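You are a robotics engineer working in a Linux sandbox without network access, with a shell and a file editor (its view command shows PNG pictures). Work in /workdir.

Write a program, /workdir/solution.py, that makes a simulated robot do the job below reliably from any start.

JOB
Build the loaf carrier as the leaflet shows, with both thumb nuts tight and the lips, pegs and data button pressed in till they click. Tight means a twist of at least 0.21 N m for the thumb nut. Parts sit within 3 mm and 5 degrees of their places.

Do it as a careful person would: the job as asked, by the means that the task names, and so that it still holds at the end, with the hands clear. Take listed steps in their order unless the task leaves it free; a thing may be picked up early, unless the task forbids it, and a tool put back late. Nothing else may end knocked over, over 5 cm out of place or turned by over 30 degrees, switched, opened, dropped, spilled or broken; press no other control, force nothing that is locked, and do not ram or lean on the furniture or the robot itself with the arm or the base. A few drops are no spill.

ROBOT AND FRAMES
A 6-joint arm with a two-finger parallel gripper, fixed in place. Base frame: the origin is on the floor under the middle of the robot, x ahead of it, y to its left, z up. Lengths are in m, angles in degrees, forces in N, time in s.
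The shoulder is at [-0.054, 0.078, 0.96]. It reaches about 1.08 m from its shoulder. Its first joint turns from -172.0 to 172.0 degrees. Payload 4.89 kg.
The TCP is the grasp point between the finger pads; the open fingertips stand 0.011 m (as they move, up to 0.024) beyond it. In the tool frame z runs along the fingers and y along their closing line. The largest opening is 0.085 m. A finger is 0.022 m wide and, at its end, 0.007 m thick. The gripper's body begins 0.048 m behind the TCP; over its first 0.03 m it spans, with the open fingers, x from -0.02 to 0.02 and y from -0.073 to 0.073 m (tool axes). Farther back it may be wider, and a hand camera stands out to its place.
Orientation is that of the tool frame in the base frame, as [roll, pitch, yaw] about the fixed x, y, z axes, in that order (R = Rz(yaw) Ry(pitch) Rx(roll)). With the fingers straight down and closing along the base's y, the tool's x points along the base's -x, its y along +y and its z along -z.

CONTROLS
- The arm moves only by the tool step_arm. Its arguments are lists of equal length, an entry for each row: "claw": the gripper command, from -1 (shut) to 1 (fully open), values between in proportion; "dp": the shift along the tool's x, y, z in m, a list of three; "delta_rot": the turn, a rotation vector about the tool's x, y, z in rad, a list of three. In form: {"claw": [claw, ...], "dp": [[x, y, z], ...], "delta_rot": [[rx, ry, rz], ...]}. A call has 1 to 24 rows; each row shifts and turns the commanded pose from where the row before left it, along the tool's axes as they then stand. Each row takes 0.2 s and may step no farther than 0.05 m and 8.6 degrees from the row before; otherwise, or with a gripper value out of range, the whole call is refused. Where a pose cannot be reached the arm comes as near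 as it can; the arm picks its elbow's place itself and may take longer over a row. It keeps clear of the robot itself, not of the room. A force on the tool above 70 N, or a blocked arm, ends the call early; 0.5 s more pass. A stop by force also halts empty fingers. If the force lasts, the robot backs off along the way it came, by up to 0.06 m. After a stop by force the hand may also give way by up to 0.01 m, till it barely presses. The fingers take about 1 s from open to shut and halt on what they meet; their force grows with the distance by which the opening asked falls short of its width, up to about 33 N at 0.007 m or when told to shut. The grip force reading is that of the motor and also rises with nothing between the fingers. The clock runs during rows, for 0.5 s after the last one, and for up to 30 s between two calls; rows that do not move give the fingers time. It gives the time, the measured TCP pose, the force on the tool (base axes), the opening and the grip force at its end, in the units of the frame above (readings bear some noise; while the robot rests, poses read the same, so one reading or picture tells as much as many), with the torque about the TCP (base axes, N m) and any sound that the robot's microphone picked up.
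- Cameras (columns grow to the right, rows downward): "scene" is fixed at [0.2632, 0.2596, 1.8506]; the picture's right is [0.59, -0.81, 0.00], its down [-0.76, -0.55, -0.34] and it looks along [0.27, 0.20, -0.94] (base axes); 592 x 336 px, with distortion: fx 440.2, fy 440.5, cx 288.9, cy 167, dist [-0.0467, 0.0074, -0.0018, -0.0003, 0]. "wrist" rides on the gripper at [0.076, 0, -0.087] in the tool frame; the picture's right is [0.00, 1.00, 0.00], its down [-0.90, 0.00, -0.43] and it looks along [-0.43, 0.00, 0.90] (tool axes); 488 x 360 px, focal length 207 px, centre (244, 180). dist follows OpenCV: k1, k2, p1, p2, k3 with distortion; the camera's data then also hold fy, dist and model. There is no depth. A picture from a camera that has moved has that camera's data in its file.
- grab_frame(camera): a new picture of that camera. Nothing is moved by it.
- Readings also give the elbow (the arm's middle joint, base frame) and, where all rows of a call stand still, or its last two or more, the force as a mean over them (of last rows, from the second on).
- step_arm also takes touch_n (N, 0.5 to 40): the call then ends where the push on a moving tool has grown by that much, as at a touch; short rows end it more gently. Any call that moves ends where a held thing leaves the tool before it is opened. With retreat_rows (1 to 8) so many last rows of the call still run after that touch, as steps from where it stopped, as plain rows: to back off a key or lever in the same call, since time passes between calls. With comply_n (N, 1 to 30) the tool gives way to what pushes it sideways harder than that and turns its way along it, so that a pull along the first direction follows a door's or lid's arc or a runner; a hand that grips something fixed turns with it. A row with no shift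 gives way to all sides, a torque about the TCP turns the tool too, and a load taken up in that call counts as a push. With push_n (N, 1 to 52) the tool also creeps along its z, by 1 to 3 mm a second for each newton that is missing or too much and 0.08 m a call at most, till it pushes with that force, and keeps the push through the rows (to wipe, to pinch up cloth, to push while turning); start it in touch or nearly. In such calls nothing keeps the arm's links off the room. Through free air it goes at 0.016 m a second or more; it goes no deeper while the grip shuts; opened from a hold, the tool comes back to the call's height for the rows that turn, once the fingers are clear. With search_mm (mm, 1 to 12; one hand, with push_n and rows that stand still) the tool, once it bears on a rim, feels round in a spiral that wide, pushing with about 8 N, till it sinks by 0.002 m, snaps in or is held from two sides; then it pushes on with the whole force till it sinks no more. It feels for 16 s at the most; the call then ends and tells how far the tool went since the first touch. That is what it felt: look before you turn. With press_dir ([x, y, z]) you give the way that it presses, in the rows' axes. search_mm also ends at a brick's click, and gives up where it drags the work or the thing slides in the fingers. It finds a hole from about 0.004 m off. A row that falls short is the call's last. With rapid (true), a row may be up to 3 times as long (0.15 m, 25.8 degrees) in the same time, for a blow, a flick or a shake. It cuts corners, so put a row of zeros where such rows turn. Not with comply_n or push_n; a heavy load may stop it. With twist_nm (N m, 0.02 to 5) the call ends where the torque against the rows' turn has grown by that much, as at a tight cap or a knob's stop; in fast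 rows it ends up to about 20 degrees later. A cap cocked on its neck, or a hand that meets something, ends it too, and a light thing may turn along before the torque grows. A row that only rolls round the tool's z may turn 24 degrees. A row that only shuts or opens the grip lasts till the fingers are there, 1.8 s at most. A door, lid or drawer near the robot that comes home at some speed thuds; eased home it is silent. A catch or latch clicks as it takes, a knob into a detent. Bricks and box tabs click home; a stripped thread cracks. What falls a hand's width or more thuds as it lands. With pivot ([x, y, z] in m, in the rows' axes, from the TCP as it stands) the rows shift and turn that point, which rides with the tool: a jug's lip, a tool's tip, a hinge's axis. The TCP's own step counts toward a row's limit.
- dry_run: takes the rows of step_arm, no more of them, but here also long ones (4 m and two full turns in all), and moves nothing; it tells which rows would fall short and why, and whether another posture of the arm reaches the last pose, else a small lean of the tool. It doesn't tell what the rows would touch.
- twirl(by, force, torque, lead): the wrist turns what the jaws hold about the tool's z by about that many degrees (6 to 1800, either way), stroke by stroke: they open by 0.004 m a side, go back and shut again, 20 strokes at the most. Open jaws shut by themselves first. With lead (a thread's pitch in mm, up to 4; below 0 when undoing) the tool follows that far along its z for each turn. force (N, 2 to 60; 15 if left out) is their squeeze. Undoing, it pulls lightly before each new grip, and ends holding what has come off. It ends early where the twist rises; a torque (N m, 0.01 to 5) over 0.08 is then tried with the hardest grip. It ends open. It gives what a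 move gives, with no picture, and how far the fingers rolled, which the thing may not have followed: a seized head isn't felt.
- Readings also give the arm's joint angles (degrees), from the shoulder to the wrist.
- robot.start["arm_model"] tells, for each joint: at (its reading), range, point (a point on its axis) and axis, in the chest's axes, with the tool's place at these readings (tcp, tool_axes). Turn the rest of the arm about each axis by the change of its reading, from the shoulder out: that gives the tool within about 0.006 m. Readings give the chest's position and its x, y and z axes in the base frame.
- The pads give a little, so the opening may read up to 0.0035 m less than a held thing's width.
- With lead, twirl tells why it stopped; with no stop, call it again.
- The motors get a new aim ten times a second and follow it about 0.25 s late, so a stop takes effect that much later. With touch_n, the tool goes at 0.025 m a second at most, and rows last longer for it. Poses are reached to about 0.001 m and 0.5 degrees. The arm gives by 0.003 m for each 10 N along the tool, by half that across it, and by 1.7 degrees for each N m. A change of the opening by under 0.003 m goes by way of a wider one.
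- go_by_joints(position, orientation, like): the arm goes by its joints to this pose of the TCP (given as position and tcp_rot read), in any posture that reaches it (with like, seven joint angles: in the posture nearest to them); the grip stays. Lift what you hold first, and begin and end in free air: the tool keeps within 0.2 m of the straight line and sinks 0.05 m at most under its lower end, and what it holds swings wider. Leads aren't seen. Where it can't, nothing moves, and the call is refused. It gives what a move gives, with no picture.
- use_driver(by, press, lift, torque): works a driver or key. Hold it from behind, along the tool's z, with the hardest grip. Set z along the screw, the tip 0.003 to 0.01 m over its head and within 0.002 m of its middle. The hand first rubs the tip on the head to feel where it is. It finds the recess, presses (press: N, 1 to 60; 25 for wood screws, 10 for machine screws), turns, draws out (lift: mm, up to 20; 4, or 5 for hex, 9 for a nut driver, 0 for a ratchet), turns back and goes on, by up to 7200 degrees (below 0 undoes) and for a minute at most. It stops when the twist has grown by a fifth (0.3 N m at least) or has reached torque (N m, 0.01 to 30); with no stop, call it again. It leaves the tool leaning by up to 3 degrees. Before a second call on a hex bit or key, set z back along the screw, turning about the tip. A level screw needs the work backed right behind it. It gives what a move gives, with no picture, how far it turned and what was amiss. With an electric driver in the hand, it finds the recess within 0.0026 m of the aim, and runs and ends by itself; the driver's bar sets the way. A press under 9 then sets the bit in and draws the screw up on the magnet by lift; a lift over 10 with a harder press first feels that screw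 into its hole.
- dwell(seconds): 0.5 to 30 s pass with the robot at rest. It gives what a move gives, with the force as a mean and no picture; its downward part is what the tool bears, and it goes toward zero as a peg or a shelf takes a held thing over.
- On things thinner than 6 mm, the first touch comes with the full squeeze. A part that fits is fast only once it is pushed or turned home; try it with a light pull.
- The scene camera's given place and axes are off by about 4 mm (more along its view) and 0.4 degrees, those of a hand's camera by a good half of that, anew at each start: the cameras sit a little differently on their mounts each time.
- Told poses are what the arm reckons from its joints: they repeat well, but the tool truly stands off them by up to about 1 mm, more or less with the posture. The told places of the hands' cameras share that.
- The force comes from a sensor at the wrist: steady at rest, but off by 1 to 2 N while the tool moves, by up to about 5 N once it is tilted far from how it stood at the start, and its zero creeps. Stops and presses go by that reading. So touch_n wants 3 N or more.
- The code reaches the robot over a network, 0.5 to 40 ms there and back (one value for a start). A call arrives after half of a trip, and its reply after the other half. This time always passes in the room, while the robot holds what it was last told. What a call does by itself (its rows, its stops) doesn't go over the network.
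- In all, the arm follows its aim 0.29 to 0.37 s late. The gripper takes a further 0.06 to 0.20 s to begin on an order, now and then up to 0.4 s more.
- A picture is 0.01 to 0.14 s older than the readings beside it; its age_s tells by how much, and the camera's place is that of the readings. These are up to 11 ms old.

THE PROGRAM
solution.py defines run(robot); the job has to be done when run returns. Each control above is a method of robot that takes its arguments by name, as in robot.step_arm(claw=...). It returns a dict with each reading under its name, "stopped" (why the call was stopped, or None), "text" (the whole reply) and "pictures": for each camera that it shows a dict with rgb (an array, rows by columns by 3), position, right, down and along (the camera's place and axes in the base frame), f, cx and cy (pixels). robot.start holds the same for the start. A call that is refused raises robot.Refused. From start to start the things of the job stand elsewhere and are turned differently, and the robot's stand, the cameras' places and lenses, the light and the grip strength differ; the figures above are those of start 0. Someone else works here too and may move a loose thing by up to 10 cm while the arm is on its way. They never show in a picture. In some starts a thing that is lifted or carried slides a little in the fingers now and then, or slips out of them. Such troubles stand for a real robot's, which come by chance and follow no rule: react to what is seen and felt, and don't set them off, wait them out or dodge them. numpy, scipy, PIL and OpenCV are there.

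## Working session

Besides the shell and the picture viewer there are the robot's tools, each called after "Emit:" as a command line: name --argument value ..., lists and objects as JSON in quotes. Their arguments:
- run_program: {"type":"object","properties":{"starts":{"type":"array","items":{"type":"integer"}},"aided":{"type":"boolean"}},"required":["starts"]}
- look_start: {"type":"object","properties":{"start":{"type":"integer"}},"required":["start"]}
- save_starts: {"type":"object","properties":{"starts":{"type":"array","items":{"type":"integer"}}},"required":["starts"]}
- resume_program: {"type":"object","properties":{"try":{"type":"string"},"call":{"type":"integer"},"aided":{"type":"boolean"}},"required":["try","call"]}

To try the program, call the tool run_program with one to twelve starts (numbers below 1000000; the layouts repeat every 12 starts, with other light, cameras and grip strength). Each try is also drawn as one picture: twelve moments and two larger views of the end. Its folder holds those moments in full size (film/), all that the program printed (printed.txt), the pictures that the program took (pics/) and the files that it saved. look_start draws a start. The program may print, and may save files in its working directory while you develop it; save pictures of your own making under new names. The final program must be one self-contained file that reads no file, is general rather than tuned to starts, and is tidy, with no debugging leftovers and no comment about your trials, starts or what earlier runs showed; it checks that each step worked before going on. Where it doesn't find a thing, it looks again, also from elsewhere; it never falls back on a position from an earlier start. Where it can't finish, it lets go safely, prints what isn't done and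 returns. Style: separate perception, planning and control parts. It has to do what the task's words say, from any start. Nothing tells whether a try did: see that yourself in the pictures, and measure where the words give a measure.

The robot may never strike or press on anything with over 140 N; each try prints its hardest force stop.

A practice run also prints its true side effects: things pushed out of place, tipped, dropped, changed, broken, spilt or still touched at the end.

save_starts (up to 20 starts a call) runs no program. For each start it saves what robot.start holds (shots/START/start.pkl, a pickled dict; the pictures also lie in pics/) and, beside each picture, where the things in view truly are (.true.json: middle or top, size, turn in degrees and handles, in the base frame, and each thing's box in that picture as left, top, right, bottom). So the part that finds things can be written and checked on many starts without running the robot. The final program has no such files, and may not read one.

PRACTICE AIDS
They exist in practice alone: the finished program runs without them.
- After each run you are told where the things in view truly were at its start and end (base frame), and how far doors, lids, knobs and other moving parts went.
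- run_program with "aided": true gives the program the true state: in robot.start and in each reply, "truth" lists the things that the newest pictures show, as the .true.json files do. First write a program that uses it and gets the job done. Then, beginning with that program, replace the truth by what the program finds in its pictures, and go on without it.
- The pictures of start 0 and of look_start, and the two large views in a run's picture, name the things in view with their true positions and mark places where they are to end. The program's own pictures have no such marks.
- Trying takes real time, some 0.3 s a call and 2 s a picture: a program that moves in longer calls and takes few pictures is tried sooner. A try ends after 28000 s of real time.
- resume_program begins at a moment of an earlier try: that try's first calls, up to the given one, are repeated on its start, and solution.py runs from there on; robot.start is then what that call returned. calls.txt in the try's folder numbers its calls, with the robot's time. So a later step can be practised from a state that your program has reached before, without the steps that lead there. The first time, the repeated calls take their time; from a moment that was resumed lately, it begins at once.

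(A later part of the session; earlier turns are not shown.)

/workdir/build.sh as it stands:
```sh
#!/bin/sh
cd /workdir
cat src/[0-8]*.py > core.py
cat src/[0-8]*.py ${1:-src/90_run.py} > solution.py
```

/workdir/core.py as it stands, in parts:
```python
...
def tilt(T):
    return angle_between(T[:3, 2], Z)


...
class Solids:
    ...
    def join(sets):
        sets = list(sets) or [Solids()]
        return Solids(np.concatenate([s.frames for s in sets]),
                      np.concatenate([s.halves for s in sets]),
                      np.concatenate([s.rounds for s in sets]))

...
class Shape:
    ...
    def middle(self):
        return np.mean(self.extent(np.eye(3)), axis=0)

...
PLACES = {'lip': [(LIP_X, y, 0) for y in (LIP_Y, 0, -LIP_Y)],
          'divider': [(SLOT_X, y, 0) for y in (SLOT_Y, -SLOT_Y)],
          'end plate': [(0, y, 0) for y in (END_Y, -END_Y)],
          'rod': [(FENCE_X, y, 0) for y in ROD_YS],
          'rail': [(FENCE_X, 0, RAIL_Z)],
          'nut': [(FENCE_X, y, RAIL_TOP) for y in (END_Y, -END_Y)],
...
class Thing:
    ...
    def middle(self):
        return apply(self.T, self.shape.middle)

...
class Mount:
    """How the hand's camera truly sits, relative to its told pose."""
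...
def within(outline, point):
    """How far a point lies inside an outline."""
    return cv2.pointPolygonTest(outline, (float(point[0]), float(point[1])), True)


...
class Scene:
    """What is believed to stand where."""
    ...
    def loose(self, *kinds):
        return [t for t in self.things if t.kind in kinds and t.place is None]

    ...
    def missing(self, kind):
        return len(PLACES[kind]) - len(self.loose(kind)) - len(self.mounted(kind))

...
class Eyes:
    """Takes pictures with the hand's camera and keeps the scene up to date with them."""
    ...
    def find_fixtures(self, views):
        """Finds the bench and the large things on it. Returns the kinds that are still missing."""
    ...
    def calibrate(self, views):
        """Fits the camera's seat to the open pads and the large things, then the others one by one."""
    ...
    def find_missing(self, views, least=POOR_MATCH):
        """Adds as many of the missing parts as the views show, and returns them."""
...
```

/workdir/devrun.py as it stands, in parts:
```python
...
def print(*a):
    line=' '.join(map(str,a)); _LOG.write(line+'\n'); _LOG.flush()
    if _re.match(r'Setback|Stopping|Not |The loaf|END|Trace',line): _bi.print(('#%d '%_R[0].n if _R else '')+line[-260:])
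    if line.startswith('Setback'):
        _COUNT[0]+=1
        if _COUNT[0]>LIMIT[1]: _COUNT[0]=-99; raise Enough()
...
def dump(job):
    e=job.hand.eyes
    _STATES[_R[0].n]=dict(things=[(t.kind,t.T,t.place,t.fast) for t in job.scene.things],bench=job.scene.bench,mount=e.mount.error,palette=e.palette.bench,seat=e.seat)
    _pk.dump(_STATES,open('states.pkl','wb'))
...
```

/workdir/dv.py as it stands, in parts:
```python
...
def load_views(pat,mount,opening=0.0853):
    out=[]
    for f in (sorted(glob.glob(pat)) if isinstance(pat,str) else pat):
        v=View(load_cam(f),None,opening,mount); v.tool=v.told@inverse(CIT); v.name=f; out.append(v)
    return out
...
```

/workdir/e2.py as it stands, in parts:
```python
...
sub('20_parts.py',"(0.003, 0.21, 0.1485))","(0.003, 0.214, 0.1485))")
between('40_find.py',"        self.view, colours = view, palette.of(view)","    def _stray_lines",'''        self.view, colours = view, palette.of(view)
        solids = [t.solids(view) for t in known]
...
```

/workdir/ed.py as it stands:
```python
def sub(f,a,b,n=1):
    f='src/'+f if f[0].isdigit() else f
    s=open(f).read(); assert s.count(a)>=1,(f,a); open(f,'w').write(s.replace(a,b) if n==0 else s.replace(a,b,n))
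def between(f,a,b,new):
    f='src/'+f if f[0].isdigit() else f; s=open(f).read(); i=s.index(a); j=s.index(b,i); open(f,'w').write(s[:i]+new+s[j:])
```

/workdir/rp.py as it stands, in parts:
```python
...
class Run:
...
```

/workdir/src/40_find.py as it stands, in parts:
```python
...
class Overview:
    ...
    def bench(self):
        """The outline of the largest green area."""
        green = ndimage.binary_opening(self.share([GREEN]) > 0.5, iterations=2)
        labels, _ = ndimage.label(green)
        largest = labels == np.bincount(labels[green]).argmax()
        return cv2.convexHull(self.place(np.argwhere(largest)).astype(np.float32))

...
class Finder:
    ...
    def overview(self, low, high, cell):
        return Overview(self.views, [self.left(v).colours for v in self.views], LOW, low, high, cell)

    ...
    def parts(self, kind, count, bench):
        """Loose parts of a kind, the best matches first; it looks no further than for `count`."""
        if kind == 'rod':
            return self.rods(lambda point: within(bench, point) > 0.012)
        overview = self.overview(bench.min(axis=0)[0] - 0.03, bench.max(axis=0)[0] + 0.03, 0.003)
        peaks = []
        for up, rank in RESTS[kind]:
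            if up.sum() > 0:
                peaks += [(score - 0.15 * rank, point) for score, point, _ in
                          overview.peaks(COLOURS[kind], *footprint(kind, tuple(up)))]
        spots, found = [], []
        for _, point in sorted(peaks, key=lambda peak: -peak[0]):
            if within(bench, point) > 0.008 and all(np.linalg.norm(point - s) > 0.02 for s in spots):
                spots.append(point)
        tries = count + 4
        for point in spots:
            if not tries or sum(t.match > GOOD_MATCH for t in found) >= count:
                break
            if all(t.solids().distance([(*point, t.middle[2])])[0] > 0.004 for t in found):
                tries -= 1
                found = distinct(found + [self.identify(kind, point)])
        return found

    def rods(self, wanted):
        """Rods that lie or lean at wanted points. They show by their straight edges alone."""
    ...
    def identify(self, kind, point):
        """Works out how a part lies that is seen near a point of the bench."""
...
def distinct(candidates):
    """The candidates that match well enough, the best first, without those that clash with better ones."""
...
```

```bash
cd /workdir; python3 - <<'E'
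from rp import *
for n,ps in (('022_start12',[(613,1007)]),('022_start15',[(739,-244),(1007,-241),(1059,-249),(702,-251)]),('022_start23',[(1025,1029)]),('022_start19',[(950,81)])):
    R=Run(n); b=R.first['bench']; print(n,[round(1000*within(b,np.array(p)/1000)) for p in ps], b.min(0),b.max(0),len(b))
E
sed -n 1,60p src/20_parts.py | head -5; grep -n "BENCH" src/20_parts.py; cat oracle.txt | head -30
```

```text
022_start12 [31] [[ 0.372 -0.208]] [[1.092 1.04 ]] 22
022_start15 [8, 11, 1, 1] [[ 0.42  -0.252]] [[1.14  0.988]] 27
022_start23 [7] [[ 0.328 -0.212]] [[1.044 1.036]] 21
022_start19 [142] [[ 0.376 -0.256]] [[1.092 0.984]] 21
# ======================================================================
# Parts: their shapes and their places on the carrier floor
# ======================================================================
# The floor's frame lies in the middle of its top face, x toward the fence, z up.

6:BENCH_Z = 0.74
131:BENCH = Shape().block((-1, -2, BENCH_Z - 0.5), (2, 2, BENCH_Z)).solids
180:def resting(kind, up, point, yaw=0.0, level=BENCH_Z):
LIPS={0: [(0.399, 0.695, -87.0), (0.486, 0.655, 2.0), (0.52, 0.299, 74.0)], 1: [(0.622, 0.502, -87.0), (0.883, 0.589, -84.0), (0.85, 0.217, 82.0)], 2: [(0.497, 0.901, -53.0), (0.612, 0.652, -177.0), (0.67, 0.183, 159.0)], 3: [(0.582, 0.521, -112.0), (0.814, 0.224, -91.0), (0.579, -0.127, -38.0)], 4: [(0.628, 0.617, 169.0), (0.617, 0.415, -66.0), (0.926, 0.126, -1.0)], 5: [(0.522, 0.603, -83.0), (0.546, 0.329, -84.0), (0.838, 0.094, -50.0)], 6: [(0.836, 0.648, 176.0), (0.852, 0.441, 95.0), (0.617, 0.55, -81.0)], 7: [(0.532, 0.447, 74.0), (0.406, 0.475, 85.0), (0.529, -0.128, 176.0)], 8: [(0.514, 0.541, -98.0), (0.398, 0.597, -74.0), (0.519, 0.366, -69.0)], 9: [(0.655, 0.358, -172.0), (0.462, 0.259, -74.0), (0.356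, 0.229, 88.0)], 10: [(0.358, 0.613, 85.0), (0.482, 0.406, -132.0), (0.365, 0.139, -72.0)], 11: [(0.502, 0.565, 94.0), (0.464, 0.477, -93.0), (0.531, 0.272, -98.0)]}
SMALL={0: [[0.731, 0.133], [0.423, 0.411], [0.611, 0.189], [0.633, -0.083], [0.769, 0.257]], 1: [[0.865, 0.033], [0.703, -0.107], [0.829, 0.069], [0.617, -0.107], [0.831, 0.107]], 2: [[0.623, -0.025], [0.401, 0.271], [0.403, 0.143], [0.419, 0.077], [0.555, 0.275]], 3: [[0.543, 0.041], [0.447, 0.049], [0.835, 0.107], [0.811, -0.041], [0.611, 0.229]], 4: [[0.821, -0.067], [0.515, 0.205], [0.489, 0.097], [0.491, 0.013], [0.537, -0.109]], 5: [[0.509, 0.073], [0.501, -0.071], [0.609, 0.187], [0.423, 0.071], [0.817, 0.005]], 6: [[0.519, 0.143], [0.551, -0.019], [0.851, 0.107], [0.895, 0.003], [0.659, -0.053]], 7: [[0.715, 0.059], [0.655, 0.133], [0.505, 0.203], [0.713, -0.129], [0.769, 0.343]], 8: [[0.523, 0.335], [0.449, 0.009], [0.739, 0.339], [0.533, 0.267], [0.393, 0.153]], 9: [[0.699, -0.119], [0.625, -0.123], [0.489, -0.369], [0.367, -0.287], [0.393, -0.127]], 10: [[0.459, 0.267], [0.359, 0.293], [0.551, 0.173], [0.629, -0.073], [0.463, 0.211]], 11: [[0.533, 0.379], [0.523, 0.233], [0.689, 0.099], [0.469, -0.089], [0.385, -0.043]]}
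```

```bash
cd /workdir; cat > e1.py <<'E'
from ed import *
between('40_find.py',"        if kind == 'rod':\n            return self.rods(lambda point: within(bench","        overview = self.overview(bench.min",'''        def on_the_bench(point):
            return within(bench, point) > 0.015

        if kind == 'rod':
            return [t for t in self.rods(on_the_bench) if on_the_bench(t.middle)]
''')
sub('40_find.py',"if within(bench, point) > 0.008 and all(","if on_the_bench(point) and all(")
sub('40_find.py',"""                found = distinct(found + [self.identify(kind, point)])
        return found
""","""                found = distinct(found + [self.identify(kind, point)])
        return [t for t in found if on_the_bench(t.middle)]
""")
E
python3 e1.py; ./build.sh devrun.py; cat > t10.py <<'E'
from dv import *
import time,sys,pickle
exec(open('oracle.txt').read())
def eyes_for(scene,m):
    e=Eyes.__new__(Eyes); e.scene,e.mount=scene,m; return e
for spec in sys.argv[1:]:
    name=spec if '_' in spec else f'016_start{spec}'; s=int(name.split('start')[1])
    fs=sorted(glob.glob(f'runs/{name}/pics/*_wrist.png'),key=lambda f:int(os.path.basename(f).split('_')[0]))
    if '_' in spec: fs=fs[1:18]
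    m=Mount(); A=load_views(fs,m); t0=time.time(); sc=Scene(); e=eyes_for(sc,m)
    out=e.find_fixtures(A[1:5]); e.calibrate(A); out.append('min %.2f'%min(t.match for t in sc.loose('rod','divider','rail')))
    e.find_missing(A)
    for k in ('lip','nut','peg','button'):
        n=len(PLACES[k])
        ref=[l[:2] for l in LIPS[s%12]] if k=='lip' else SMALL[s%12][{'nut':0,'peg':2,'button':4}[k]:][:n]
        for t in sc.loose(k):
            d=np.linalg.norm(np.array(ref)-t.middle[:2],axis=1).min()
            out.append('%s%s %.2f z%.0f t%.0f'%(k[:1],' BAD%.0f'%(d*1000) if d>0.009 else '',t.match,(t.middle[2]-0.74)*1000,tilt(t.T)))
        if sc.missing(k): out.append('MISSING '+k)
    print(s,'%.0fs'%(time.time()-t0),' | '.join(out),flush=True)
    if '_' not in spec: pickle.dump((m.error,[(t.kind,t.T) for t in sc.things],sc.bench),open(f'/tmp/all{s}.pkl','wb'))
E
(python3 t10.py 12 13 14 15 16 17 022_start23 > /tmp/a.txt 2>&1 &  python3 t10.py 18 19 20 21 22 23 022_start19 > /tmp/b.txt 2>&1; wait); cat /tmp/a.txt /tmp/b.txt
```

```text
Traceback (most recent call last):
  File "/workdir/t10.py", line 11, in <module>
    out=e.find_fixtures(A[1:5]); e.calibrate(A); out.append('min %.2f'%min(t.match for t in sc.loose('rod','divider','rail')))
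                                 ~~~~~~~~~~~^^^
  File "/workdir/core.py", line 1461, in calibrate
    offsets[:, :3] = offsets[:, :3] @ self.seat[:3, :3].T
                                      ^^^^^^^^^
AttributeError: 'Eyes' object has no attribute 'seat'
Traceback (most recent call last):
  File "/workdir/t10.py", line 11, in <module>
    out=e.find_fixtures(A[1:5]); e.calibrate(A); out.append('min %.2f'%min(t.match for t in sc.loose('rod','divider','rail')))
                                 ~~~~~~~~~~~^^^
  File "/workdir/core.py", line 1461, in calibrate
    offsets[:, :3] = offsets[:, :3] @ self.seat[:3, :3].T
                                      ^^^^^^^^^
AttributeError: 'Eyes' object has no attribute 'seat'
```

```bash
cd /workdir; cat src/50_reach.py src/60_grasps.py
```

```text
# ======================================================================
# Planning, part 1: what the arm can reach and where it can pass
# ======================================================================

class Chain:
    """Closed-form kinematics of the arm, in the elbow-up posture that it starts in."""

    ELBOW_FOLD = 150.0      # folded further, or with the wrist nearer the column than ...
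    COLUMN_ROOM = 0.13      # ... this, the arm meets itself

    def __init__(self, start):
        model = start['arm_model']
        real = [i for i, axis in enumerate(model['axis']) if any(axis)]
        points, axes = np.array(model['point'])[real], unit(np.array(model['axis'])[real])
        across = lambda d: np.linalg.norm(d - (d @ axes[1]) * axes[1])
        self.base = points[0] + start['chest position']
        self.upper, self.fore = across(points[2] - points[1]), across(points[3] - points[2])
        self.offset = (points[4] - points[0]) @ axes[1]
        self.wrist = (points[4] - points[5]) @ axes[4]
        self.hand = (model['tcp'] - points[4]) @ axes[5]
        limits = np.array(model['range'])[real] + (4.0, -4.0)
        limits[2, 1], limits[4] = self.ELBOW_FOLD, (20.0, 160.0)
        self.limits = np.radians(limits)

    @staticmethod
    def _plane(q1):
        """The unit vectors along and across the arm's plane."""
        c, s = np.cos(q1), np.sin(q1)
        return np.stack([c, s, 0 * c], -1), np.stack([-s, c, 0 * c], -1)

    def joints(self, poses):
        """Joint angles for tool poses, and the reach to spare (negative: not reachable)."""
        poses = np.reshape(poses, (-1, 4, 4))
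        dot = lambda a, b: (a * b).sum(axis=1)
        x, z = poses[:, :3, 0], poses[:, :3, 2]
        centre = poses[:, :3, 3] - self.hand * z - self.base
        radius = np.maximum(np.hypot(centre[:, 0], centre[:, 1]), self.offset)
        q1 = np.arctan2(centre[:, 1], centre[:, 0]) - np.arcsin(self.offset / radius)
        u, v = self._plane(q1)
        n = unit(np.cross(z, v))
        out, up = dot(centre - self.wrist * n, u), (centre - self.wrist * n)[:, 2]
        far = np.hypot(out, up)
        q3 = np.arccos(np.clip((far ** 2 - self.upper ** 2 - self.fore ** 2)
                               / (2 * self.upper * self.fore), -1, 1))
        q2 = np.arctan2(out, up) - np.arctan2(self.fore * np.sin(q3),
                                              self.upper + self.fore * np.cos(q3))
        q4 = wrap(q2 + q3 - np.arctan2(dot(n, u), n[:, 2]), 2 * np.pi) + np.pi / 2
        q5 = np.arccos(np.clip(dot(z, v), -1, 1))
        q6 = np.arctan2(-dot(x, np.cross(z, n)), -dot(x, n))
        q = np.stack([q1, q2, q3, q4, q5, q6], 1)
        inside = (q > self.limits[:, 0]) & (q < self.limits[:, 1])
        inside[:, 2] = q3 < self.limits[2, 1]
        fine = inside.all(axis=1) & (out > self.COLUMN_ROOM)
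        return q, np.where(fine, self.upper + self.fore - far, -1.0)

    def spare(self, poses):
        return self.joints(poses)[1]

    def _links(self, q):
        u, v = self._plane(q[:, 0])
        way = lambda a: np.sin(a)[:, None] * u + np.cos(a)[:, None] * Z
        pitch = q[:, 1] + q[:, 2] - q[:, 3] + np.pi / 2
        elbow = self.base + self.upper * way(q[:, 1])
        end = elbow + self.fore * way(q[:, 1] + q[:, 2])
        z = np.sin(q[:, 4:5]) * way(pitch + np.pi / 2) + np.cos(q[:, 4:5]) * v
        return elbow, end, v, way(pitch), z

    def poses(self, q):
        _, end, v, n, z = self._links(q)
        x = -np.cos(q[:, 5:]) * n - np.sin(q[:, 5:]) * np.cross(z, n)
        T = np.tile(np.eye(4), (len(q), 1, 1))
        T[:, :3, :3] = np.stack([x, np.cross(z, x), z], 2)
        T[:, :3, 3] = end + self.offset * v + self.wrist * n + self.hand * z
        return T

    BALL = 0.052

    def balls(self, q):
        """Centres of balls that cover the forearm and the wrist."""
        elbow, end, v, n, z = self._links(q)
        centre = end + self.offset * v + self.wrist * n
        chain = [elbow + s * (end - elbow) for s in np.linspace(0.3, 1, 7)]
        chain += [end + s * v for s in (-0.02, 0.05, 0.1, 0.15)]
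        chain += [centre + s * n for s in (-0.125, -0.05, 0.02)]
        chain += [centre + s * z for s in (-0.025, 0.03, 0.07)]
        return np.stack(chain, 1)


class Cloud:
    """Points on a moving body, in bundles so that the far ones are dismissed at once."""

    def __init__(self, points, cell=0.025):
        self.points = points
        self.label = np.unique(np.floor(points / cell), axis=0, return_inverse=True)[1].ravel()
        count = np.bincount(self.label)
        self.centres = np.stack([np.bincount(self.label, c) / count for c in points.T], 1)
        self.radii = np.zeros(len(count))
        np.maximum.at(self.radii, self.label,
                      np.linalg.norm(points - self.centres[self.label], axis=1))
        self.middle = points.mean(axis=0)
        self.size = np.linalg.norm(points - self.middle, axis=1).max()

    def clearance(self, T, solids, enough):
        """The least distance to the solids with the body at T, capped at `enough`."""
        solids = solids.near(apply(T, self.middle), self.size + enough)
        close = solids.distances(apply(T, self.centres)) - self.radii < enough
        if not close.any():
            return enough
        points = apply(T, self.points[close.any(axis=0)[self.label]])
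        return min(enough, solids.subset(close.any(axis=1)).distance(points).min())


@lru_cache(maxsize=64)
def _hand_cloud(opening):
    fingers = finger_solids(opening)
    slim = fingers.frames[:, 2, 3] > fingertip_z(opening) - 0.03
    return Cloud(np.vstack([fingers.subset(slim).skin(0.004), fingers.subset(~slim).skin(0.007),
                            PALM.skin(0.009), CAMERA_BODY.skin(0.007)]))


def hand_cloud(opening):
    return _hand_cloud(round(float(opening), 3))


@lru_cache(maxsize=None)
def part_cloud(kind):
    return Cloud(SHAPES[kind].skin)


LEAST_SPARE = 0.004


class Space:
    """The free space for the hand, with a given opening and load, among some things."""

    def __init__(self, chain, things, opening, load=None):
        self.chain, self.hand, self.load = chain, hand_cloud(opening), load
        self.solids = Solids.join([BENCH] + [t.solids() for t in things if t is not load])

    def opened(self, opening):
        other = copy.copy(self)
        other.hand = hand_cloud(opening)
        return other

    def clearance(self, tool, enough, with_load=True):
        q, spare = self.chain.joints(tool)
        if spare[0] < 0:
            return -1.0
        arm = self.solids.distance(self.chain.balls(q)[0]).min() - self.chain.BALL
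        least = min(arm, self.hand.clearance(tool, self.solids, enough))
        if self.load is not None and with_load:
            cloud = part_cloud(self.load.kind)
            least = min(least, cloud.clearance(tool @ self.load.grip, self.solids, enough))
        return least

    def passes(self, path, wanted):
        order = np.argsort((np.arange(len(path)) + 4) % 8, kind='stable')
        return all(self.clearance(path[i], wanted + 1e-4) >= wanted for i in order)

    @staticmethod
    def line(start, goal, step=0.008):
        distance, angle = gap(start, goal)
        count = int(max(distance / step, angle / 3, 1)) + 1
        return [blend(start, goal, s) for s in np.linspace(0, 1, count + 1)[1:]]

    def arc(self, start, goal):
        """The way on which all joints turn evenly."""
        (a, b), _ = self.chain.joints([start, goal])
        count = int(max(np.abs(b - a) @ (0.8, 0.6, 0.5, 0.3, 0.3, 0.2) / 0.012,
                        np.degrees(np.abs(b - a).max()) / 3)) + 2
        return list(self.chain.poses(a + np.linspace(0, 1, count + 1)[1:-1, None] * (b - a))) + [goal]

    def climb(self, tool, height=0.42, step=0.007):
        """Poses upward from a pose, each drawn in or out as far as the arm's reach asks."""
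        inward = unit((self.chain.base - tool[:3, 3]) * (1, 1, 0))
        draws, path = np.r_[0:0.3:0.003, 0:-0.2:-0.003], [tool]
        least = min(0.012, self.chain.spare(tool)[0]) - 1e-6
        for rise in np.arange(step, height + step / 2, step):
            poses = np.tile(tool, (len(draws), 1, 1))
            poses[:, :3, 3] += rise * Z + draws[:, None] * inward
            poses = poses[self.chain.spare(poses) > least]
            if not len(poses) or gap(poses[0], path[-1])[0] > 0.04:
                break
            path.append(poses[0])
        return path

    def route(self, start, goal):
        """Poses from start to goal: up, across and down again, no higher than need be.
        None if there is no way."""
        near_ends = [min(0.005, self.clearance(T, 0.006) - 0.001) for T in (start, goal)]
        distance, angle = gap(start, goal)
        if distance < 0.07 and angle < 40 and self.passes(self.line(start, goal), min(near_ends)):
            return self.line(start, goal)
        up, down = climbs = self.climb(start), self.climb(goal)
        rooms = [list(itertools.takewhile(near.__le__, (self.clearance(T, 0.05) for T in path)))
                 for path, near in zip(climbs, map(float, near_ends))]
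        for wanted in (0.04, 0.025, 0.012):
            stops = [[i for i in range(0, len(room), 4) if room[i] >= wanted] for room in rooms]
            for i, j in sorted(itertools.product(*stops), key=sum):
                across = self.arc(up[i], down[j])
                if self.passes(across, wanted):
                    return up[1:i + 1] + across + down[:j][::-1]
        return None


def facing(yaw, lean=0.0):
    """The tool's orientation with the fingers down and leaning toward `yaw`;
    the camera rides on the opposite side."""
    return turn(Z, yaw) @ turn(Y, -lean) @ np.diag([-1.0, 1.0, -1.0])


# ======================================================================
# Planning, part 2: how to hold a part and how to put it in its place
# ======================================================================

BACK_OFF = 0.045        # the straight way along the fingers to and from a part
PULL_OUT = 0.018        # the straight lift that frees a part from its rack
HOVER = 0.02            # height of the last look over the entry
RELEASE = 0.004         # how far each finger opens to let go
ROD_OPENING = 0.03      # the opening with which a tie rod is approached
SIGHT_SLANT = 6.0       # degrees between the fingers and the middle of the camera's free view

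Hold = namedtuple('Hold', 'cost tool width lean')
Pick = namedtuple('Pick', 'cost tool opening spin')
Site = namedtuple('Site', 'base goals entry')       # goals are poses on a base thing, if any
Drop = namedtuple('Drop', 'cost goal spin')
Move = namedtuple('Move', 'cost thing pick hold site')


def _holds(anchors, closings, width, bites, lean_cost, approach=-Z):
    """Tool poses in a part's frame. The pads close on an anchor and reach past it by a bite."""
    leans = [0] + [k * a for a in (7, 15, 25, 35, 45, 55, 70, 90, 120, 135, 150) for k in (1, -1)]
    holds = []
    for (anchor, cost), y, lean, bite in itertools.product(anchors, closings, leans + [180], bites):
        z = turn(y, lean) @ approach
        tcp = np.array(anchor) - z * (fingertip_z(width) - bite)
        cost += lean_cost * abs(lean) + 300 * (bites[0] - bite)
        holds.append(Hold(cost, pose(tcp, np.stack([np.cross(y, z), y, z], 1)), width,
                          angle_between(z, -Z)))
    return holds


def _end_on(hold):
    """Tells whether the camera would look along the part's axis, and not see it slide."""
    return abs(unit(CAMERA_AT - PINCH) @ hold.tool[2, :3]) > np.cos(np.radians(25))


HOLDS = {kind: sorted(holds, key=lambda h: h.cost) for kind, holds in {
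    'lip': _holds([((0, y, 0.009), 100 * abs(y)) for y in (0, -0.015, 0.015, -0.03, 0.03)],
                  [X], 0.014, (0.006, 0.003, 0.0, -0.003), 0.05)
    + _holds([((0, y, 0.008), 3) for y in (-0.03, 0.03)], [Z], 0.016, (0.0, -0.003), 0.02, -X),
    'divider': _holds([((0, 0, 0.056), 0), ((-0.024, 0, 0.05), 1), ((0.024, 0, 0.05), 1)],
                      [Y], 0.01, (0.012, 0.006), 0.02)
    + _holds([((0, 0, 0.042), 5)], [X], 0.08, (0.0, -0.003, -0.006), 0.02),
    'end plate': _holds([((0.009, 0, 0.096), 0), ((-0.004, 0, 0.098), 0.4), ((0.045, 0, 0.098), 1.5),
                         ((-0.046, 0, 0.056), 3), ((-0.053, 0, 0.063), 5), ((0, 0, 0.07), 4)],
                        [Y, -Y], 0.016, (0.016, 0.011, 0.006), 0.015)
    + [h for side in (Y, -Y) for h in
       _holds([((-0.04, 0, 0.038), 6)], [Z, -Z], 0.076, (0.0, -0.003), 0.02, side)],
    'rod': [h for h in _holds([((0, 0, 0.098), 0), ((0, 0, 0.07), 2)], [Y], 0.012,
                              (0.014, 0.005, 0.0, -0.003, -0.005), 0.05) if not _end_on(h)],
    'rail': _holds([((0, y, 0.004), 100 * abs(y)) for y in (0, -0.02, 0.02)],
                   [X], 0.04, (0.008, 0.004, 0.002), 0.1),
    'nut': _holds([((0, 0, 0.013), 0)], [Y], 0.032, (0.006, 0.003, 0.0, -0.003), 0.05),
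    'peg': _holds([((0, 0, 0.0205), 0)], [Y], 0.02, (0.0175, 0.008, 0.004, 0.001), 0.05),
    'button': _holds([((0, 0, 0.009), 0)], [Y], 0.024, (0.006, 0.003, 0.0), 0.05),
}.items()}

# For mounting, the fingers point roughly the way of the push. An end plate jams on its
# tie rod unless it is held near the rod, by its tall part.
MAX_LEAN = {'lip': 35, 'divider': 45, 'end plate': 55, 'rod': 55, 'rail': 15, 'nut': 0,
            'peg': 55, 'button': 55}
MOUNTING_HOLDS = {kind: [h for h in holds if h.lean < MAX_LEAN[kind] + 0.1
                         and (kind != 'end plate' or h.tool[2, 3] > 0.09)]
                  for kind, holds in HOLDS.items()}


@lru_cache(maxsize=None)
def symmetries(kind):
    """The motions, in a part's frame, that leave it as it is."""
    spins = range(0, 360, 15) if kind in ROUND else (0,) if kind == 'end plate' else (0, 180)
    ends = [np.eye(4)] + [pose((0, 0, RAIL_Z), turn(X, 180))] * (kind == 'rod')
    return np.array([pose(R=turn(Z, a)) @ end for end in ends for a in spins])


def backed(tool, by=BACK_OFF):
    return shifted(tool, -by * tool[:3, 2])


def aligned(grip, hold):
    """A part's pose in the tool frame once the closing pads have squared and centred it."""
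    anchor = apply(hold.tool, PINCH)
    R = rotation_between(grip[:3, :3] @ hold.tool[:3, 1], Y) @ grip[:3, :3]
    return pose(apply(grip, anchor) * (1, 0, 1) - R @ anchor, R)


def frame_of(site):
    return site.base.T if site.base else np.eye(4)


def from_above(tools, sideways):
    """Tells which tool poses point downward enough, with their closing line about level."""
    return (tools[..., 2, 2] < -0.3) & (np.abs(tools[..., 2, 1]) < sideways)


class Planner:
    """Chooses grasps and places among the things as they are believed to stand."""

    def __init__(self, chain, things):
        self.chain, self.things = chain, things

    def space(self, opening, load=None, without=()):
        return Space(self.chain, [t for t in self.things if t not in without], opening, load)

    def vantage(self, space, target, distance, yaw, lean):
        """A pose from which the camera sees a target, along a line that leans toward `yaw`."""
        changes = sorted(itertools.product((0, 1, 2, 4), (0, 1, -1, 2, -2, 4, -4), (0, 1, -1, 2, 3)),
                         key=lambda c: np.abs(c).sum())
        for farther, swing, slant in changes:
            R = facing(yaw + 20 * swing, lean + 12 * slant - SIGHT_SLANT)
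            sight = facing(yaw + 20 * swing, lean + 12 * slant)[:, 2]
            tool = pose(target - (distance + 0.04 * farther) * sight - R @ CAMERA_AT, R)
            if self.chain.spare(tool)[0] > 0.012 and space.clearance(tool, 0.03) >= 0.03:
                return tool
        return None

    def _strain(self, tools, lift):
        """A cost for poses near the end of the arm's reach (infinite beyond it), and a
        small one that keeps the last joint near the middle of its range."""
        q, spare = self.chain.joints(tools)
        for by in (-BACK_OFF * tools[:, :3, 2], lift * Z):
            moved = tools.copy()
            moved[:, :3, 3] += by
            spare = np.minimum(spare, self.chain.spare(moved))
        cost = 150 * np.maximum(0.02 - spare, 0) + 0.1 * np.abs(q[:, 5])
        cost += 3 * np.maximum(np.abs(q[:, 5]) - 2.6, 0)
        return np.where(spare > LEAST_SPARE, cost, np.inf)

    @staticmethod
    def _tightness(space, tool, way):
        """A cost for little room round the hand at a pose and on its way; infinite for none."""
        if space.clearance(tool, 0.001, False) < 0.001:
            return np.inf
        least = 0.008
        for T in [shifted(tool, 0.005 * Z)] + way:
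            least = space.clearance(T, least, False)
            if least < 0.0012:
                return np.inf
        return 5 * (1 - least / 0.008) ** 2

    @staticmethod
    def _blindness(space, tool, point):
        """A cost for a pose from which other things hide a point from the camera."""
        return float(space.solids.hide(apply(tool, CAMERA_AT), np.array([point]))[0])

    def pick(self, thing, hold, bound=np.inf, skews=(0,)):
        """The best way to come at a thing for a given hold, or None."""
        spins = symmetries(thing.kind)
        spins = spins[from_above(thing.T @ spins @ hold.tool, 0.65)]
        options = [(turned(T, Z, skew, apply(T, PINCH)), skew, S)
                   for S, T in zip(spins, thing.T @ spins @ hold.tool) for skew in skews]
        if not options:
            return None
        costs = self._strain(np.array([T for T, *_ in options]), PULL_OUT)
        costs += [0.25 * abs(skew) + 0.3 * (1 + T[2, 2]) + 3 * abs(T[2, 1]) for T, skew, _ in options]
        if costs.min() >= bound:
            return None
        best, own = None, thing.solids()
        most = (FULL_OPENING - hold.width) / 2
        margins = sorted({min(m, most) for m in (0.016, 0.011, 0.008, 0.005, 0.003)}, reverse=True)
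        shut = self.space(hold.width, without=[thing])
        for i in np.argsort(costs):
            tool, skew, spin = options[i]
            if costs[i] >= bound:
                break
            if any(shut.clearance(shifted(tool, h * Z), 0.001) < 0.001 for h in (0, PULL_OUT)):
                continue
            way = [backed(tool, by) for by in (0.015, 0.03, BACK_OFF)]
            costs[i] += self._blindness(shut, way[-1], thing.middle)
            for margin in margins:
                if margin > 0.008 and not skew:
                    continue
                space = shut.opened(hold.width + 2 * margin)
                room = min(space.hand.clearance(T, own, 0.008) for T in (tool, way[0]))
                cost = costs[i] + 3 * (1 - room / 0.008) ** 2 if room > 0.002 else np.inf
                if cost < bound:
                    cost += self._tightness(space, tool, way)
                if cost < bound:
                    bound, best = cost, Pick(cost, tool, hold.width + 2 * margin, spin)
        return best

    def _drops(self, kind, grip, site):
        """The tool poses within reach that put a held part on a goal, cheapest first."""
        spins = symmetries(kind)
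        tools = frame_of(site) @ np.array(site.goals)[:, None] @ spins @ inverse(grip)
        index = np.argwhere(from_above(tools, 0.2))
        tools = tools[tuple(index.T)]
        costs = self._strain(tools, site.entry + HOVER) + 0.01 * index[:, 0]
        costs += 3 * np.abs(tools[:, 2, 1])
        return [(tools[i], Drop(costs[i], site.goals[index[i, 0]], spins[index[i, 1]]))
                for i in np.argsort(costs) if np.isfinite(costs[i])]

    def drop(self, thing, grip, width, site, bound=np.inf, slack=0.0):
        """The best way to put a thing, held with a grip, on one of a site's goals; or None.
        The hand may be short of room below it by a slack."""
        shut, best = self.space(width, without=[thing]), None
        space = shut.opened(min(width + 2 * RELEASE, FULL_OPENING))
        for tool, option in self._drops(thing.kind, grip, site):
            if option.cost >= bound:
                break
            tool = shifted(tool, slack * Z)
            if shut.clearance(tool, 0.001) >= 0.001:
                down = [shifted(tool, h * Z) for h in np.arange(site.entry + HOVER, 0.01, -0.03)]
                cost = option.cost + self._blindness(shut, down[0], (down[0] @ grip)[:3, 3])
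                cost += self._tightness(space, tool, [backed(tool, 0.02), backed(tool)] + down)
                if cost < bound:
                    bound, best = cost, option._replace(cost=cost)
        return best

    def move(self, thing, site, holds=HOLDS, skews=(0,), bound=np.inf):
        """The cheapest way to take a thing to a site, or None."""
        best = None
        for hold in holds[thing.kind] if site.goals else ():
            if hold.cost >= bound - 0.3:
                break
            grip = inverse(hold.tool)
            if id(hold) in thing.failed or not self._drops(thing.kind, grip, site):
                continue
            pick = self.pick(thing, hold, bound - hold.cost, skews)
            drop = pick and self.drop(thing, grip, hold.width, site, bound - hold.cost - pick.cost)
            if drop:
                bound = hold.cost + pick.cost + drop.cost
                best = Move(bound, thing, pick, hold, site)
        return best

    def reach_for(self, point, opening, bite, leans, without=()):
        """A pose with room round it whose fingertips reach past a point by a bite, or None."""
        space, outward = self.space(opening, without=without), heading(point - self.chain.base)
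        for lean, swing in itertools.product(leans, (0, 30, -30, 60, -60, 90, -90, 135, -135)):
            R = facing(outward + swing, lean)
            tool = pose(point + (bite - fingertip_z(opening)) * R[:, 2], R)
            way = [backed(tool, by) for by in (0.015, 0.03, BACK_OFF)]
            if self._strain(tool[None], 0)[0] < 2 and self._tightness(space, tool, way) < 1.5:
                return tool
        return None

    def pull(self, scene, rod, shift):
        """A pose that takes the floor by a tie rod, as low as there is room for the pull."""
        beside = self.space(ROD_OPENING, without=[scene.floor] + scene.mounted())
        for height, lean in itertools.product((0.03, 0.06, 0.134), (0, 15, 30, 45)):
            tool = self.reach_for(apply(scene.floor.T, rod + height * Z), ROD_OPENING, 0.008, [lean])
            if tool is not None and beside.passes(Space.line(tool, shifted(tool, shift)), 0.004):
                return tool
        return None

    def over_nut(self, T, yaw=None):
        """The pose that turns a nut at T."""
        yaw = heading(T[:3, 3] - self.chain.base) if yaw is None else yaw
        return pose(apply(T, HOLDS['nut'][0].tool[:3, 3]), facing(yaw))
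```

```bash
cd /workdir; sed -i 's/e.scene,e.mount=scene,m; return e/e.scene,e.mount,e.seat=scene,m,CIT; return e/' t10.py; (python3 t10.py 12 13 14 15 16 17 022_start23 > /tmp/a.txt 2>&1 &  python3 t10.py 18 19 20 21 22 23 022_start19 > /tmp/b.txt 2>&1; wait); cat /tmp/a.txt /tmp/b.txt
```

```text
12 20s min 0.64 | l 0.86 z8 t0 | l 0.81 z8 t0 | l 0.81 z8 t0 | n 0.73 z9 t0 | n 0.69 z9 t0 | p 0.72 z18 t0 | p 0.68 z18 t0 | b 0.80 z12 t0
13 18s min 0.64 | l 0.90 z7 t0 | l 0.88 z7 t0 | l 0.84 z7 t0 | n 0.81 z9 t0 | n 0.81 z9 t0 | p 0.83 z17 t0 | p 0.56 z10 t90 | b 0.69 z11 t0
14 16s min 0.62 | l 0.86 z8 t0 | l 0.82 z8 t0 | l 0.81 z8 t0 | n 0.79 z9 t0 | n 0.71 z9 t0 | p 0.75 z17 t0 | p 0.73 z17 t0 | b 0.80 z12 t0
15 15s min 0.67 | l 0.88 z7 t0 | l 0.87 z8 t0 | l 0.83 z8 t0 | n 0.84 z25 t0 | n 0.82 z9 t0 | p 0.73 z17 t0 | p 0.72 z17 t0 | b 0.86 z12 t0
16 17s min 0.64 | l 0.90 z8 t0 | l 0.88 z8 t0 | l 0.86 z7 t0 | n 0.80 z9 t0 | n 0.78 z9 t0 | MISSING peg | b 0.86 z11 t0
17 18s min 0.67 | l 0.86 z8 t0 | l 0.85 z8 t0 | l 0.83 z7 t0 | n 0.82 z25 t0 | n 0.81 z10 t0 | p 0.74 z18 t0 | p 0.72 z18 t0 | b 0.80 z11 t0
23 21s min 0.69 | l 0.84 z8 t0 | l 0.83 z8 t0 | l 0.63 z8 t0 | n 0.83 z9 t0 | n 0.80 z25 t0 | p 0.74 z18 t0 | p 0.73 z18 t0 | b 0.84 z11 t0
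18 19s min 0.61 | l 0.87 z8 t0 | l 0.87 z8 t0 | l 0.83 z8 t0 | n 0.77 z9 t0 | n 0.75 z11 t36 | p 0.70 z18 t0 | p 0.67 z17 t0 | b 0.88 z12 t0
19 17s min 0.69 | l 0.91 z8 t0 | l 0.87 z8 t0 | l 0.73 z8 t0 | n 0.71 z9 t0 | n 0.67 z9 t0 | p 0.73 z18 t0 | p 0.73 z18 t0 | b 0.79 z11 t0
20 16s min 0.67 | l 0.88 z8 t0 | l 0.86 z8 t0 | l 0.62 z8 t0 | n 0.75 z25 t0 | n 0.60 z10 t180 | p 0.72 z18 t0 | p 0.68 z18 t0 | MISSING button
21 16s min 0.64 | l 0.87 z8 t0 | l 0.86 z8 t0 | l 0.64 z7 t0 | n 0.69 z9 t0 | n 0.67 z9 t0 | p 0.72 z18 t0 | p 0.69 z10 t90 | b 0.83 z11 t0
22 18s min 0.63 | l 0.86 z7 t0 | l 0.83 z8 t0 | l 0.81 z7 t0 | n 0.74 z10 t19 | n 0.69 z9 t0 | p 0.68 z18 t0 | p 0.63 z18 t0 | b 0.81 z12 t0
23 18s min 0.68 | l 0.83 z8 t0 | l 0.83 z8 t0 | l 0.65 z8 t0 | n 0.82 z9 t0 | n 0.79 z25 t0 | p 0.74 z18 t0 | p 0.73 z18 t0 | b 0.77 z11 t0
19 20s min 0.70 | l 0.91 z8 t0 | l 0.88 z8 t0 | l 0.74 z8 t0 | n 0.70 z9 t0 | n 0.68 z9 t0 | p 0.74 z18 t0 | p 0.73 z18 t0 | b 0.80 z11 t0
```

```bash
cd /workdir; cat src/65_strategy.py src/70_arm.py
```

```text
# ======================================================================
# Planning, part 3: what to move next, and where to
# ======================================================================

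EASY = 4.0              # the cost of a move that is not worth preparing for
SKEWS = (0, 5, -5, 10, -10, 15, -15, 20, -20, 30, -30)
GYRATION = 0.044        # m^2; how the floor shares a pull between sliding and turning

Drag = namedtuple('Drag', 'rod shift poses')


def rank(thing):
    """The quarter turns that a part needs to be upright; half a turn more if it leans."""
    up = thing.T[2, :3]
    if thing.kind in ROUND:
        up = np.array([np.hypot(*up[:2]), 0, abs(up[2]) if thing.kind == 'rod' else up[2]])
    angle, turns = min((angle_between(up, way), turns) for way, turns in RESTS[thing.kind] + [(Z, 0)])
    return turns + 0.5 * (angle > 6)


def dragged(T, point, shift, step=0.004):
    """The floor's poses while one of its points is pulled along a straight line."""
    count = int(np.linalg.norm(shift) / step) + 1
    for _ in range(count):
        side = np.cross(Z, T[:3, :3] @ point)
        spin = side @ shift / count / (GYRATION + side @ side)
        T = shifted(turned(T, Z, np.degrees(spin)), shift / count - spin * side)
        yield T


class Strategy:
    """Decides on the next move."""

    def __init__(self, planner, scene):
        self.planner, self.scene, self.chain = planner, scene, planner.chain

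    @staticmethod
    def carrier(scene, kind):
        return Site(scene.floor, scene.free_places(kind), ENTRY[kind])

    def toward_carrier(self, kind):
        """A move that mounts a part of a kind or prepares for that; None if there is none."""
        site, hard = self.carrier(self.scene, kind), []
        things = sorted(self.scene.loose(kind), key=lambda t: (len(t.failed), rank(t), self._far(t.p)))
        for thing in self.scene.loose(*PLACES):
            if inside_rim(self.scene.floor, thing.middle[:2]) > -0.003 and thing.middle[2] > LOW:
                move = thing.kind == kind and self._mounting(thing, site) or self.parking(thing)
                if move:
                    return move
        for thing in things:
            move = self._mounting(thing, site)
            if move and move.cost < EASY:
                return move
            hard += [move] if move else []
        best = min(hard, key=lambda m: m.cost, default=None)
        if best and best.cost < 1.5 * EASY:
            return best
        in_the_way = (other for thing in things for other in self.burdens(thing) or self.neighbours(thing))
        rightings = (self.parking(thing, upright=True) for thing in things if rank(thing))
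        moves = itertools.chain(map(self.parking, in_the_way), rightings, [best], map(self.parking, things))
        return next(filter(None, moves), None)

    def _mounting(self, thing, site):
        if self.burdens(thing) or (thing.kind == 'nut' and rank(thing)):
            return None
        return self.planner.move(thing, site, MOUNTING_HOLDS)

    def _far(self, point):
        return np.linalg.norm((point - self.chain.base)[:2])

    def _small(self, without):
        return [t for t in self.scene.loose('lip', 'rod', *STUBBY) if t is not without]

    def burdens(self, thing):
        """The small parts that lie on a thing."""
        lifted = Thing(thing.kind, shifted(thing.T, 0.006 * Z))
        return [t for t in self._small(thing) if t.middle[2] > thing.middle[2]
                and overlap(t, [lifted]) > overlap(t, [thing]) + 0.0015]

    def neighbours(self, thing):
        """The small parts so near a thing that they may be in the fingers' way."""
        return [t for t in self._small(thing) if t.kind != 'rod'
                and thing.solids().distance(apply(t.T, t.shape.skin)).min() < 0.025]

    # ---- setting parts aside --------------------------------------------

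    def parking(self, thing, upright=False):
        """A move to a place where a part is easier to take, or None."""
        sites = self.parking_sites(thing, 0 if upright else int(np.ceil(rank(thing))))
        for skews, site in itertools.product([(0,)] + [SKEWS] * (not upright), sites):
            move = self.planner.move(thing, site, skews=skews)
            if move:
                return move
        return None

    def parking_sites(self, thing, most_turns=2):
        """Empty slots of its rack, then free spots of the bench; the more upright the sooner."""
        rack, slots = self.scene.free_slots(thing.kind)
        near = [T for T in slots if self._far(apply(rack.T, T[:3, 3])) < max(0.88, self._far(thing.p) - 0.09)]
        sites = [Site(rack, near, min(ENTRY[thing.kind], 0.012))] if near else []
        spots = self.free_spots(thing)
        for turns in range(most_turns + 1):
            ups = [up for up, r in RESTS[thing.kind] if r == turns]
            goals = [resting(thing.kind, up, spot, yaw) for spot in spots for up in ups
                     for yaw in ((0,) if is_upright_round(thing.kind, up) else range(0, 360, 45))]
            if turns:
                goals = list(itertools.islice((T for T in goals if self._can_right(thing, T)), 8))
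            sites += [Site(None, goals, 0.0)] if goals else []
        return sites

    def _can_right(self, thing, T):
        """Tells whether a part that rests at T can be taken with the lean for a quarter turn."""
        there = Thing(thing.kind, T)
        planner = Planner(self.chain, [t for t in self.scene.things if t is not thing])
        holds = [h for h in HOLDS[thing.kind] if abs(h.lean - 45) < 1 or rank(there) > 1]
        return any(planner.pick(there, hold, EASY) for hold in holds[:40])

    def free_spots(self, thing, least=0.02):
        """Spots of the bench within easy reach that have room round them now and later."""
        scene = self.scene
        size = np.linalg.norm(thing.shape.skin - thing.shape.middle, axis=1).max()
        points = scene.bench.mean(axis=0)[0] + grid((0.6, 0.02), (1.0, 0.02))
        reach = np.linalg.norm(points - self.chain.base[:2], axis=1)
        edge = np.array([within(scene.bench, p) for p in points])
        usable = (reach > 0.36) & (reach < 0.78) & (edge > size + 0.035)
        points, edge = points[usable], edge[usable]
        solids = Solids.join([t.solids() for t in scene.things if t is not thing] + [self.swept()])
        room = np.min([solids.distance(np.column_stack([points, np.full(len(points), z)]))
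                       for z in (LOW, LOW + 0.05)], axis=0) - size
        merit = (np.minimum(room, 0.07) + 0.3 * np.minimum(edge, 0.25)
                 - 0.04 * np.linalg.norm(points - thing.middle[:2], axis=1))
        spots = []
        for i in np.argsort(-merit):
            if room[i] > least and len(spots) < 4 and all(np.linalg.norm(points[i] - s) > 0.06
                                                          for s in spots):
                spots.append(points[i])
        return spots

    def emptiest_spot(self, thing):
        return next(iter(self.free_spots(thing, -1.0)), thing.middle[:2])

    # ---- looking ahead --------------------------------------------------

    def _upright_reach(self, point):
        return self.chain.spare(pose(point, facing(heading(point - self.chain.base))))[0]

    def _nut_reach(self, floor):
        """The reach to spare for turning each nut from straight above."""
        return [self._upright_reach(apply(floor, np.add(p, (0, 0, 0.03 + BACK_OFF)))) for p in PLACES['nut']]

    def drag(self):
        """How to pull the floor by a tie rod till both are within reach; None if they are."""
        floor = self.scene.floor
        now = self._nut_reach(floor.T)
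        if min(now) > 0.006:
            return None
        rod = np.array(PLACES['nut'][np.argmin(now)]) * (1, 1, 0)
        fixed = Solids.join(t.solids() for t in self.scene.loose(*FIXTURES[1:], 'rest'))
        rim = floor.shape.solids.subset([0]).skin(0.01)
        wanted = min(0.006, fixed.distance(apply(floor.T, rim)).min() - 0.001)
        best, least = None, np.inf
        for angle in range(100, 261, 10):
            way, poses = floor.T[:3, :3] @ turn(Z, angle) @ X, []
            for T in dragged(floor.T, rod, 0.14 * way):
                if fixed.distance(apply(T, rim)).min() < wanted:
                    break
                poses.append(T)
                shift, spin = gap(floor.T, T)
                cost = shift + 0.002 * spin + 20 * max(0.013 - min(self._nut_reach(T)), 0)
                if cost < least:
                    best, least = Drag(rod, apply(T, rod) - apply(floor.T, rod), list(poses)), cost
        return best

    def swept(self):
        """The room that the floor takes up on its way to where it is to end."""
        drag, plate = self.drag(), SHAPES['floor'].solids.subset([0])
        return Solids.join(plate.moved(T) for T in (drag.poses if drag else ()))

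    def in_floors_way(self):
        swept = self.swept()
        return [t for t in self._small(None) if t.p[2] < LOW - 0.002
                and swept.distance(apply(t.T, t.shape.skin)).min() < 0.012]

    def shut_in_later(self, thing):
        """Tells whether a nut, peg or button will be hard to mount once the fence stands."""
        kinds = ('lip', 'divider', 'end plate', 'rod', 'rail')
        later = Scene([t for t in self.scene.things if t.kind not in kinds and t.place is None])
        for kind in kinds:
            later.things += [Thing(kind, self.scene.floor.T @ pose(p)) for p in PLACES[kind]]
        planner, site = Planner(self.chain, later.things), self.carrier(later, thing.kind)
        if rank(thing) and thing.kind == 'nut':
            site = Site(None, [resting('nut', Z, spot) for spot in self.free_spots(thing)], 0.0)
            return planner.move(thing, site, bound=2 * EASY) is None
        return planner.move(thing, site, MOUNTING_HOLDS, bound=1.5 * EASY) is None


# ======================================================================
# Control, part 1: the arm
# ======================================================================

class Trouble(Exception):
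    """A step has not gone as planned; `where` is a point that is worth another look."""

    def __init__(self, what, where=None):
        super().__init__(what)
        self.where = where


class Impasse(Exception):
    """The job cannot be finished."""


class Arm:
    """Turns poses into rows, and keeps track of the pose that the arm has been told."""

    def __init__(self, robot):
        self.robot = robot
        self.heard = ''
        self.held = None            # the width of what the fingers should be holding
        self._read(robot.start)
        self.aim = self.tool
        self.order_opening(self.opening)

    def order_opening(self, opening):
        """Sets the opening that goes with the next rows."""
        self.claw = float(np.clip(2 * opening / FULL_OPENING - 1, -1, 1))

    def _read(self, reply):
        R = Rotation.from_euler('xyz', reply['tcp_rot'], degrees=True).as_matrix()
        self.tool = pose(reply['position'], R)
        self.force, self.torque = np.array(reply['force']), np.array(reply['torque'])
        self.opening = reply['width']
        self.heard += f" {reply.get('heard', '')}"
        return reply.get('stopped') or ('out of reach' if 'out of reach' in reply['text'] else None)

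    def _rows(self, poses):
        steps = np.array([difference(a, b) for a, b in zip([self.aim] + poses, poses)])
        return {'claw': [self.claw] * len(poses), 'dp': steps[:, :3].tolist(),
                'delta_rot': steps[:, 3:].tolist()}

    def _thinned(self, path, stride):
        """As few poses of a dense path as the rows allow, with a gentle start and end."""
        rows, last = [], self.aim
        for i, T in enumerate(path):
            to_go = gap(T, path[-1])[0]
            limit = min(stride, 0.012 * (len(rows) + 1), 0.012 + 0.5 * to_go)
            ahead = gap(last, path[i + 1]) if i + 1 < len(path) else (np.inf, np.inf)
            if ahead[0] > limit or ahead[1] > 8.4:
                rows.append(T)
                last = T
        return rows

    def run(self, poses, **options):
        """Runs one row per pose. Returns why the arm stopped early, or None."""
        for i in range(0, len(poses), 24):
            chunk = poses[i:i + 24]
            stop = self._read(self.robot.step_arm(**self._rows(chunk), **options))
            if stop and "on the row's line" in stop:
                way = chunk[-1][:3, 3] - self.aim[:3, 3]
                share = (self.tool[:3, 3] - self.aim[:3, 3]) @ way / max(way @ way, 1e-8)
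                self.aim = blend(self.aim, chunk[-1], share)
            else:
                self.aim = self.tool if stop or 'push_n' in options else chunk[-1]
            if self.held and self.opening < self.held - 0.003:
                raise Trouble('a part has slipped in the fingers', self.tool[:3, 3])
            if stop:
                return stop
        return None

    def follow(self, path):
        rows = self._thinned(path, 0.045)
        return self.run(rows + rows[-1:] * 2)

    def straight(self, goal, step=0.01, rest=0, **options):
        distance, angle = gap(self.aim, goal)
        count = int(max(distance / step, angle / 8)) + 1
        rows = [blend(self.aim, goal, s) for s in np.linspace(0, 1, count + 1)[1:]]
        return self.run(rows + rows[-1:] * rest, **options)

    def level_with(self, z):
        return shifted(self.aim, (z - self.aim[2, 3]) * Z)

    def resync(self):
        """At rest in free air the tool stands where it has been told to."""
        distance, angle = gap(self.aim, self.tool)
        if distance > 0.002 or angle > 1.0:
            self.aim = self.tool

    def settle(self, goal):
        """Goes to a pose close by and corrects the aim once, as the joints stick a little."""
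        self.straight(goal, rest=1)
        distance, angle = gap(self.tool, goal)
        if distance > 0.0005 or angle > 0.25:
            self.straight(nudged(self.aim, 0.8 * difference(self.tool, goal)), rest=1)

    def search(self):
        """Feels round in a spiral, pushing straight down, till the held part sinks."""
        self.run([self.aim] * 2, push_n=3, search_mm=4, press_dir=(-self.aim[2, :3]).tolist())

    def set_opening(self, opening):
        self.held = None
        self.order_opening(opening)
        self.run([self.aim])

    def twirl(self, degrees, torque):
        """Turns a nut. Tells whether the twist has risen to the torque."""
        stop = self._read(self.robot.twirl(by=degrees, lead=PITCH * np.sign(degrees), torque=torque))
        self.aim = self.tool
        self.order_opening(self.opening)
        return bool(stop) and 'rose to the torque' in stop
```

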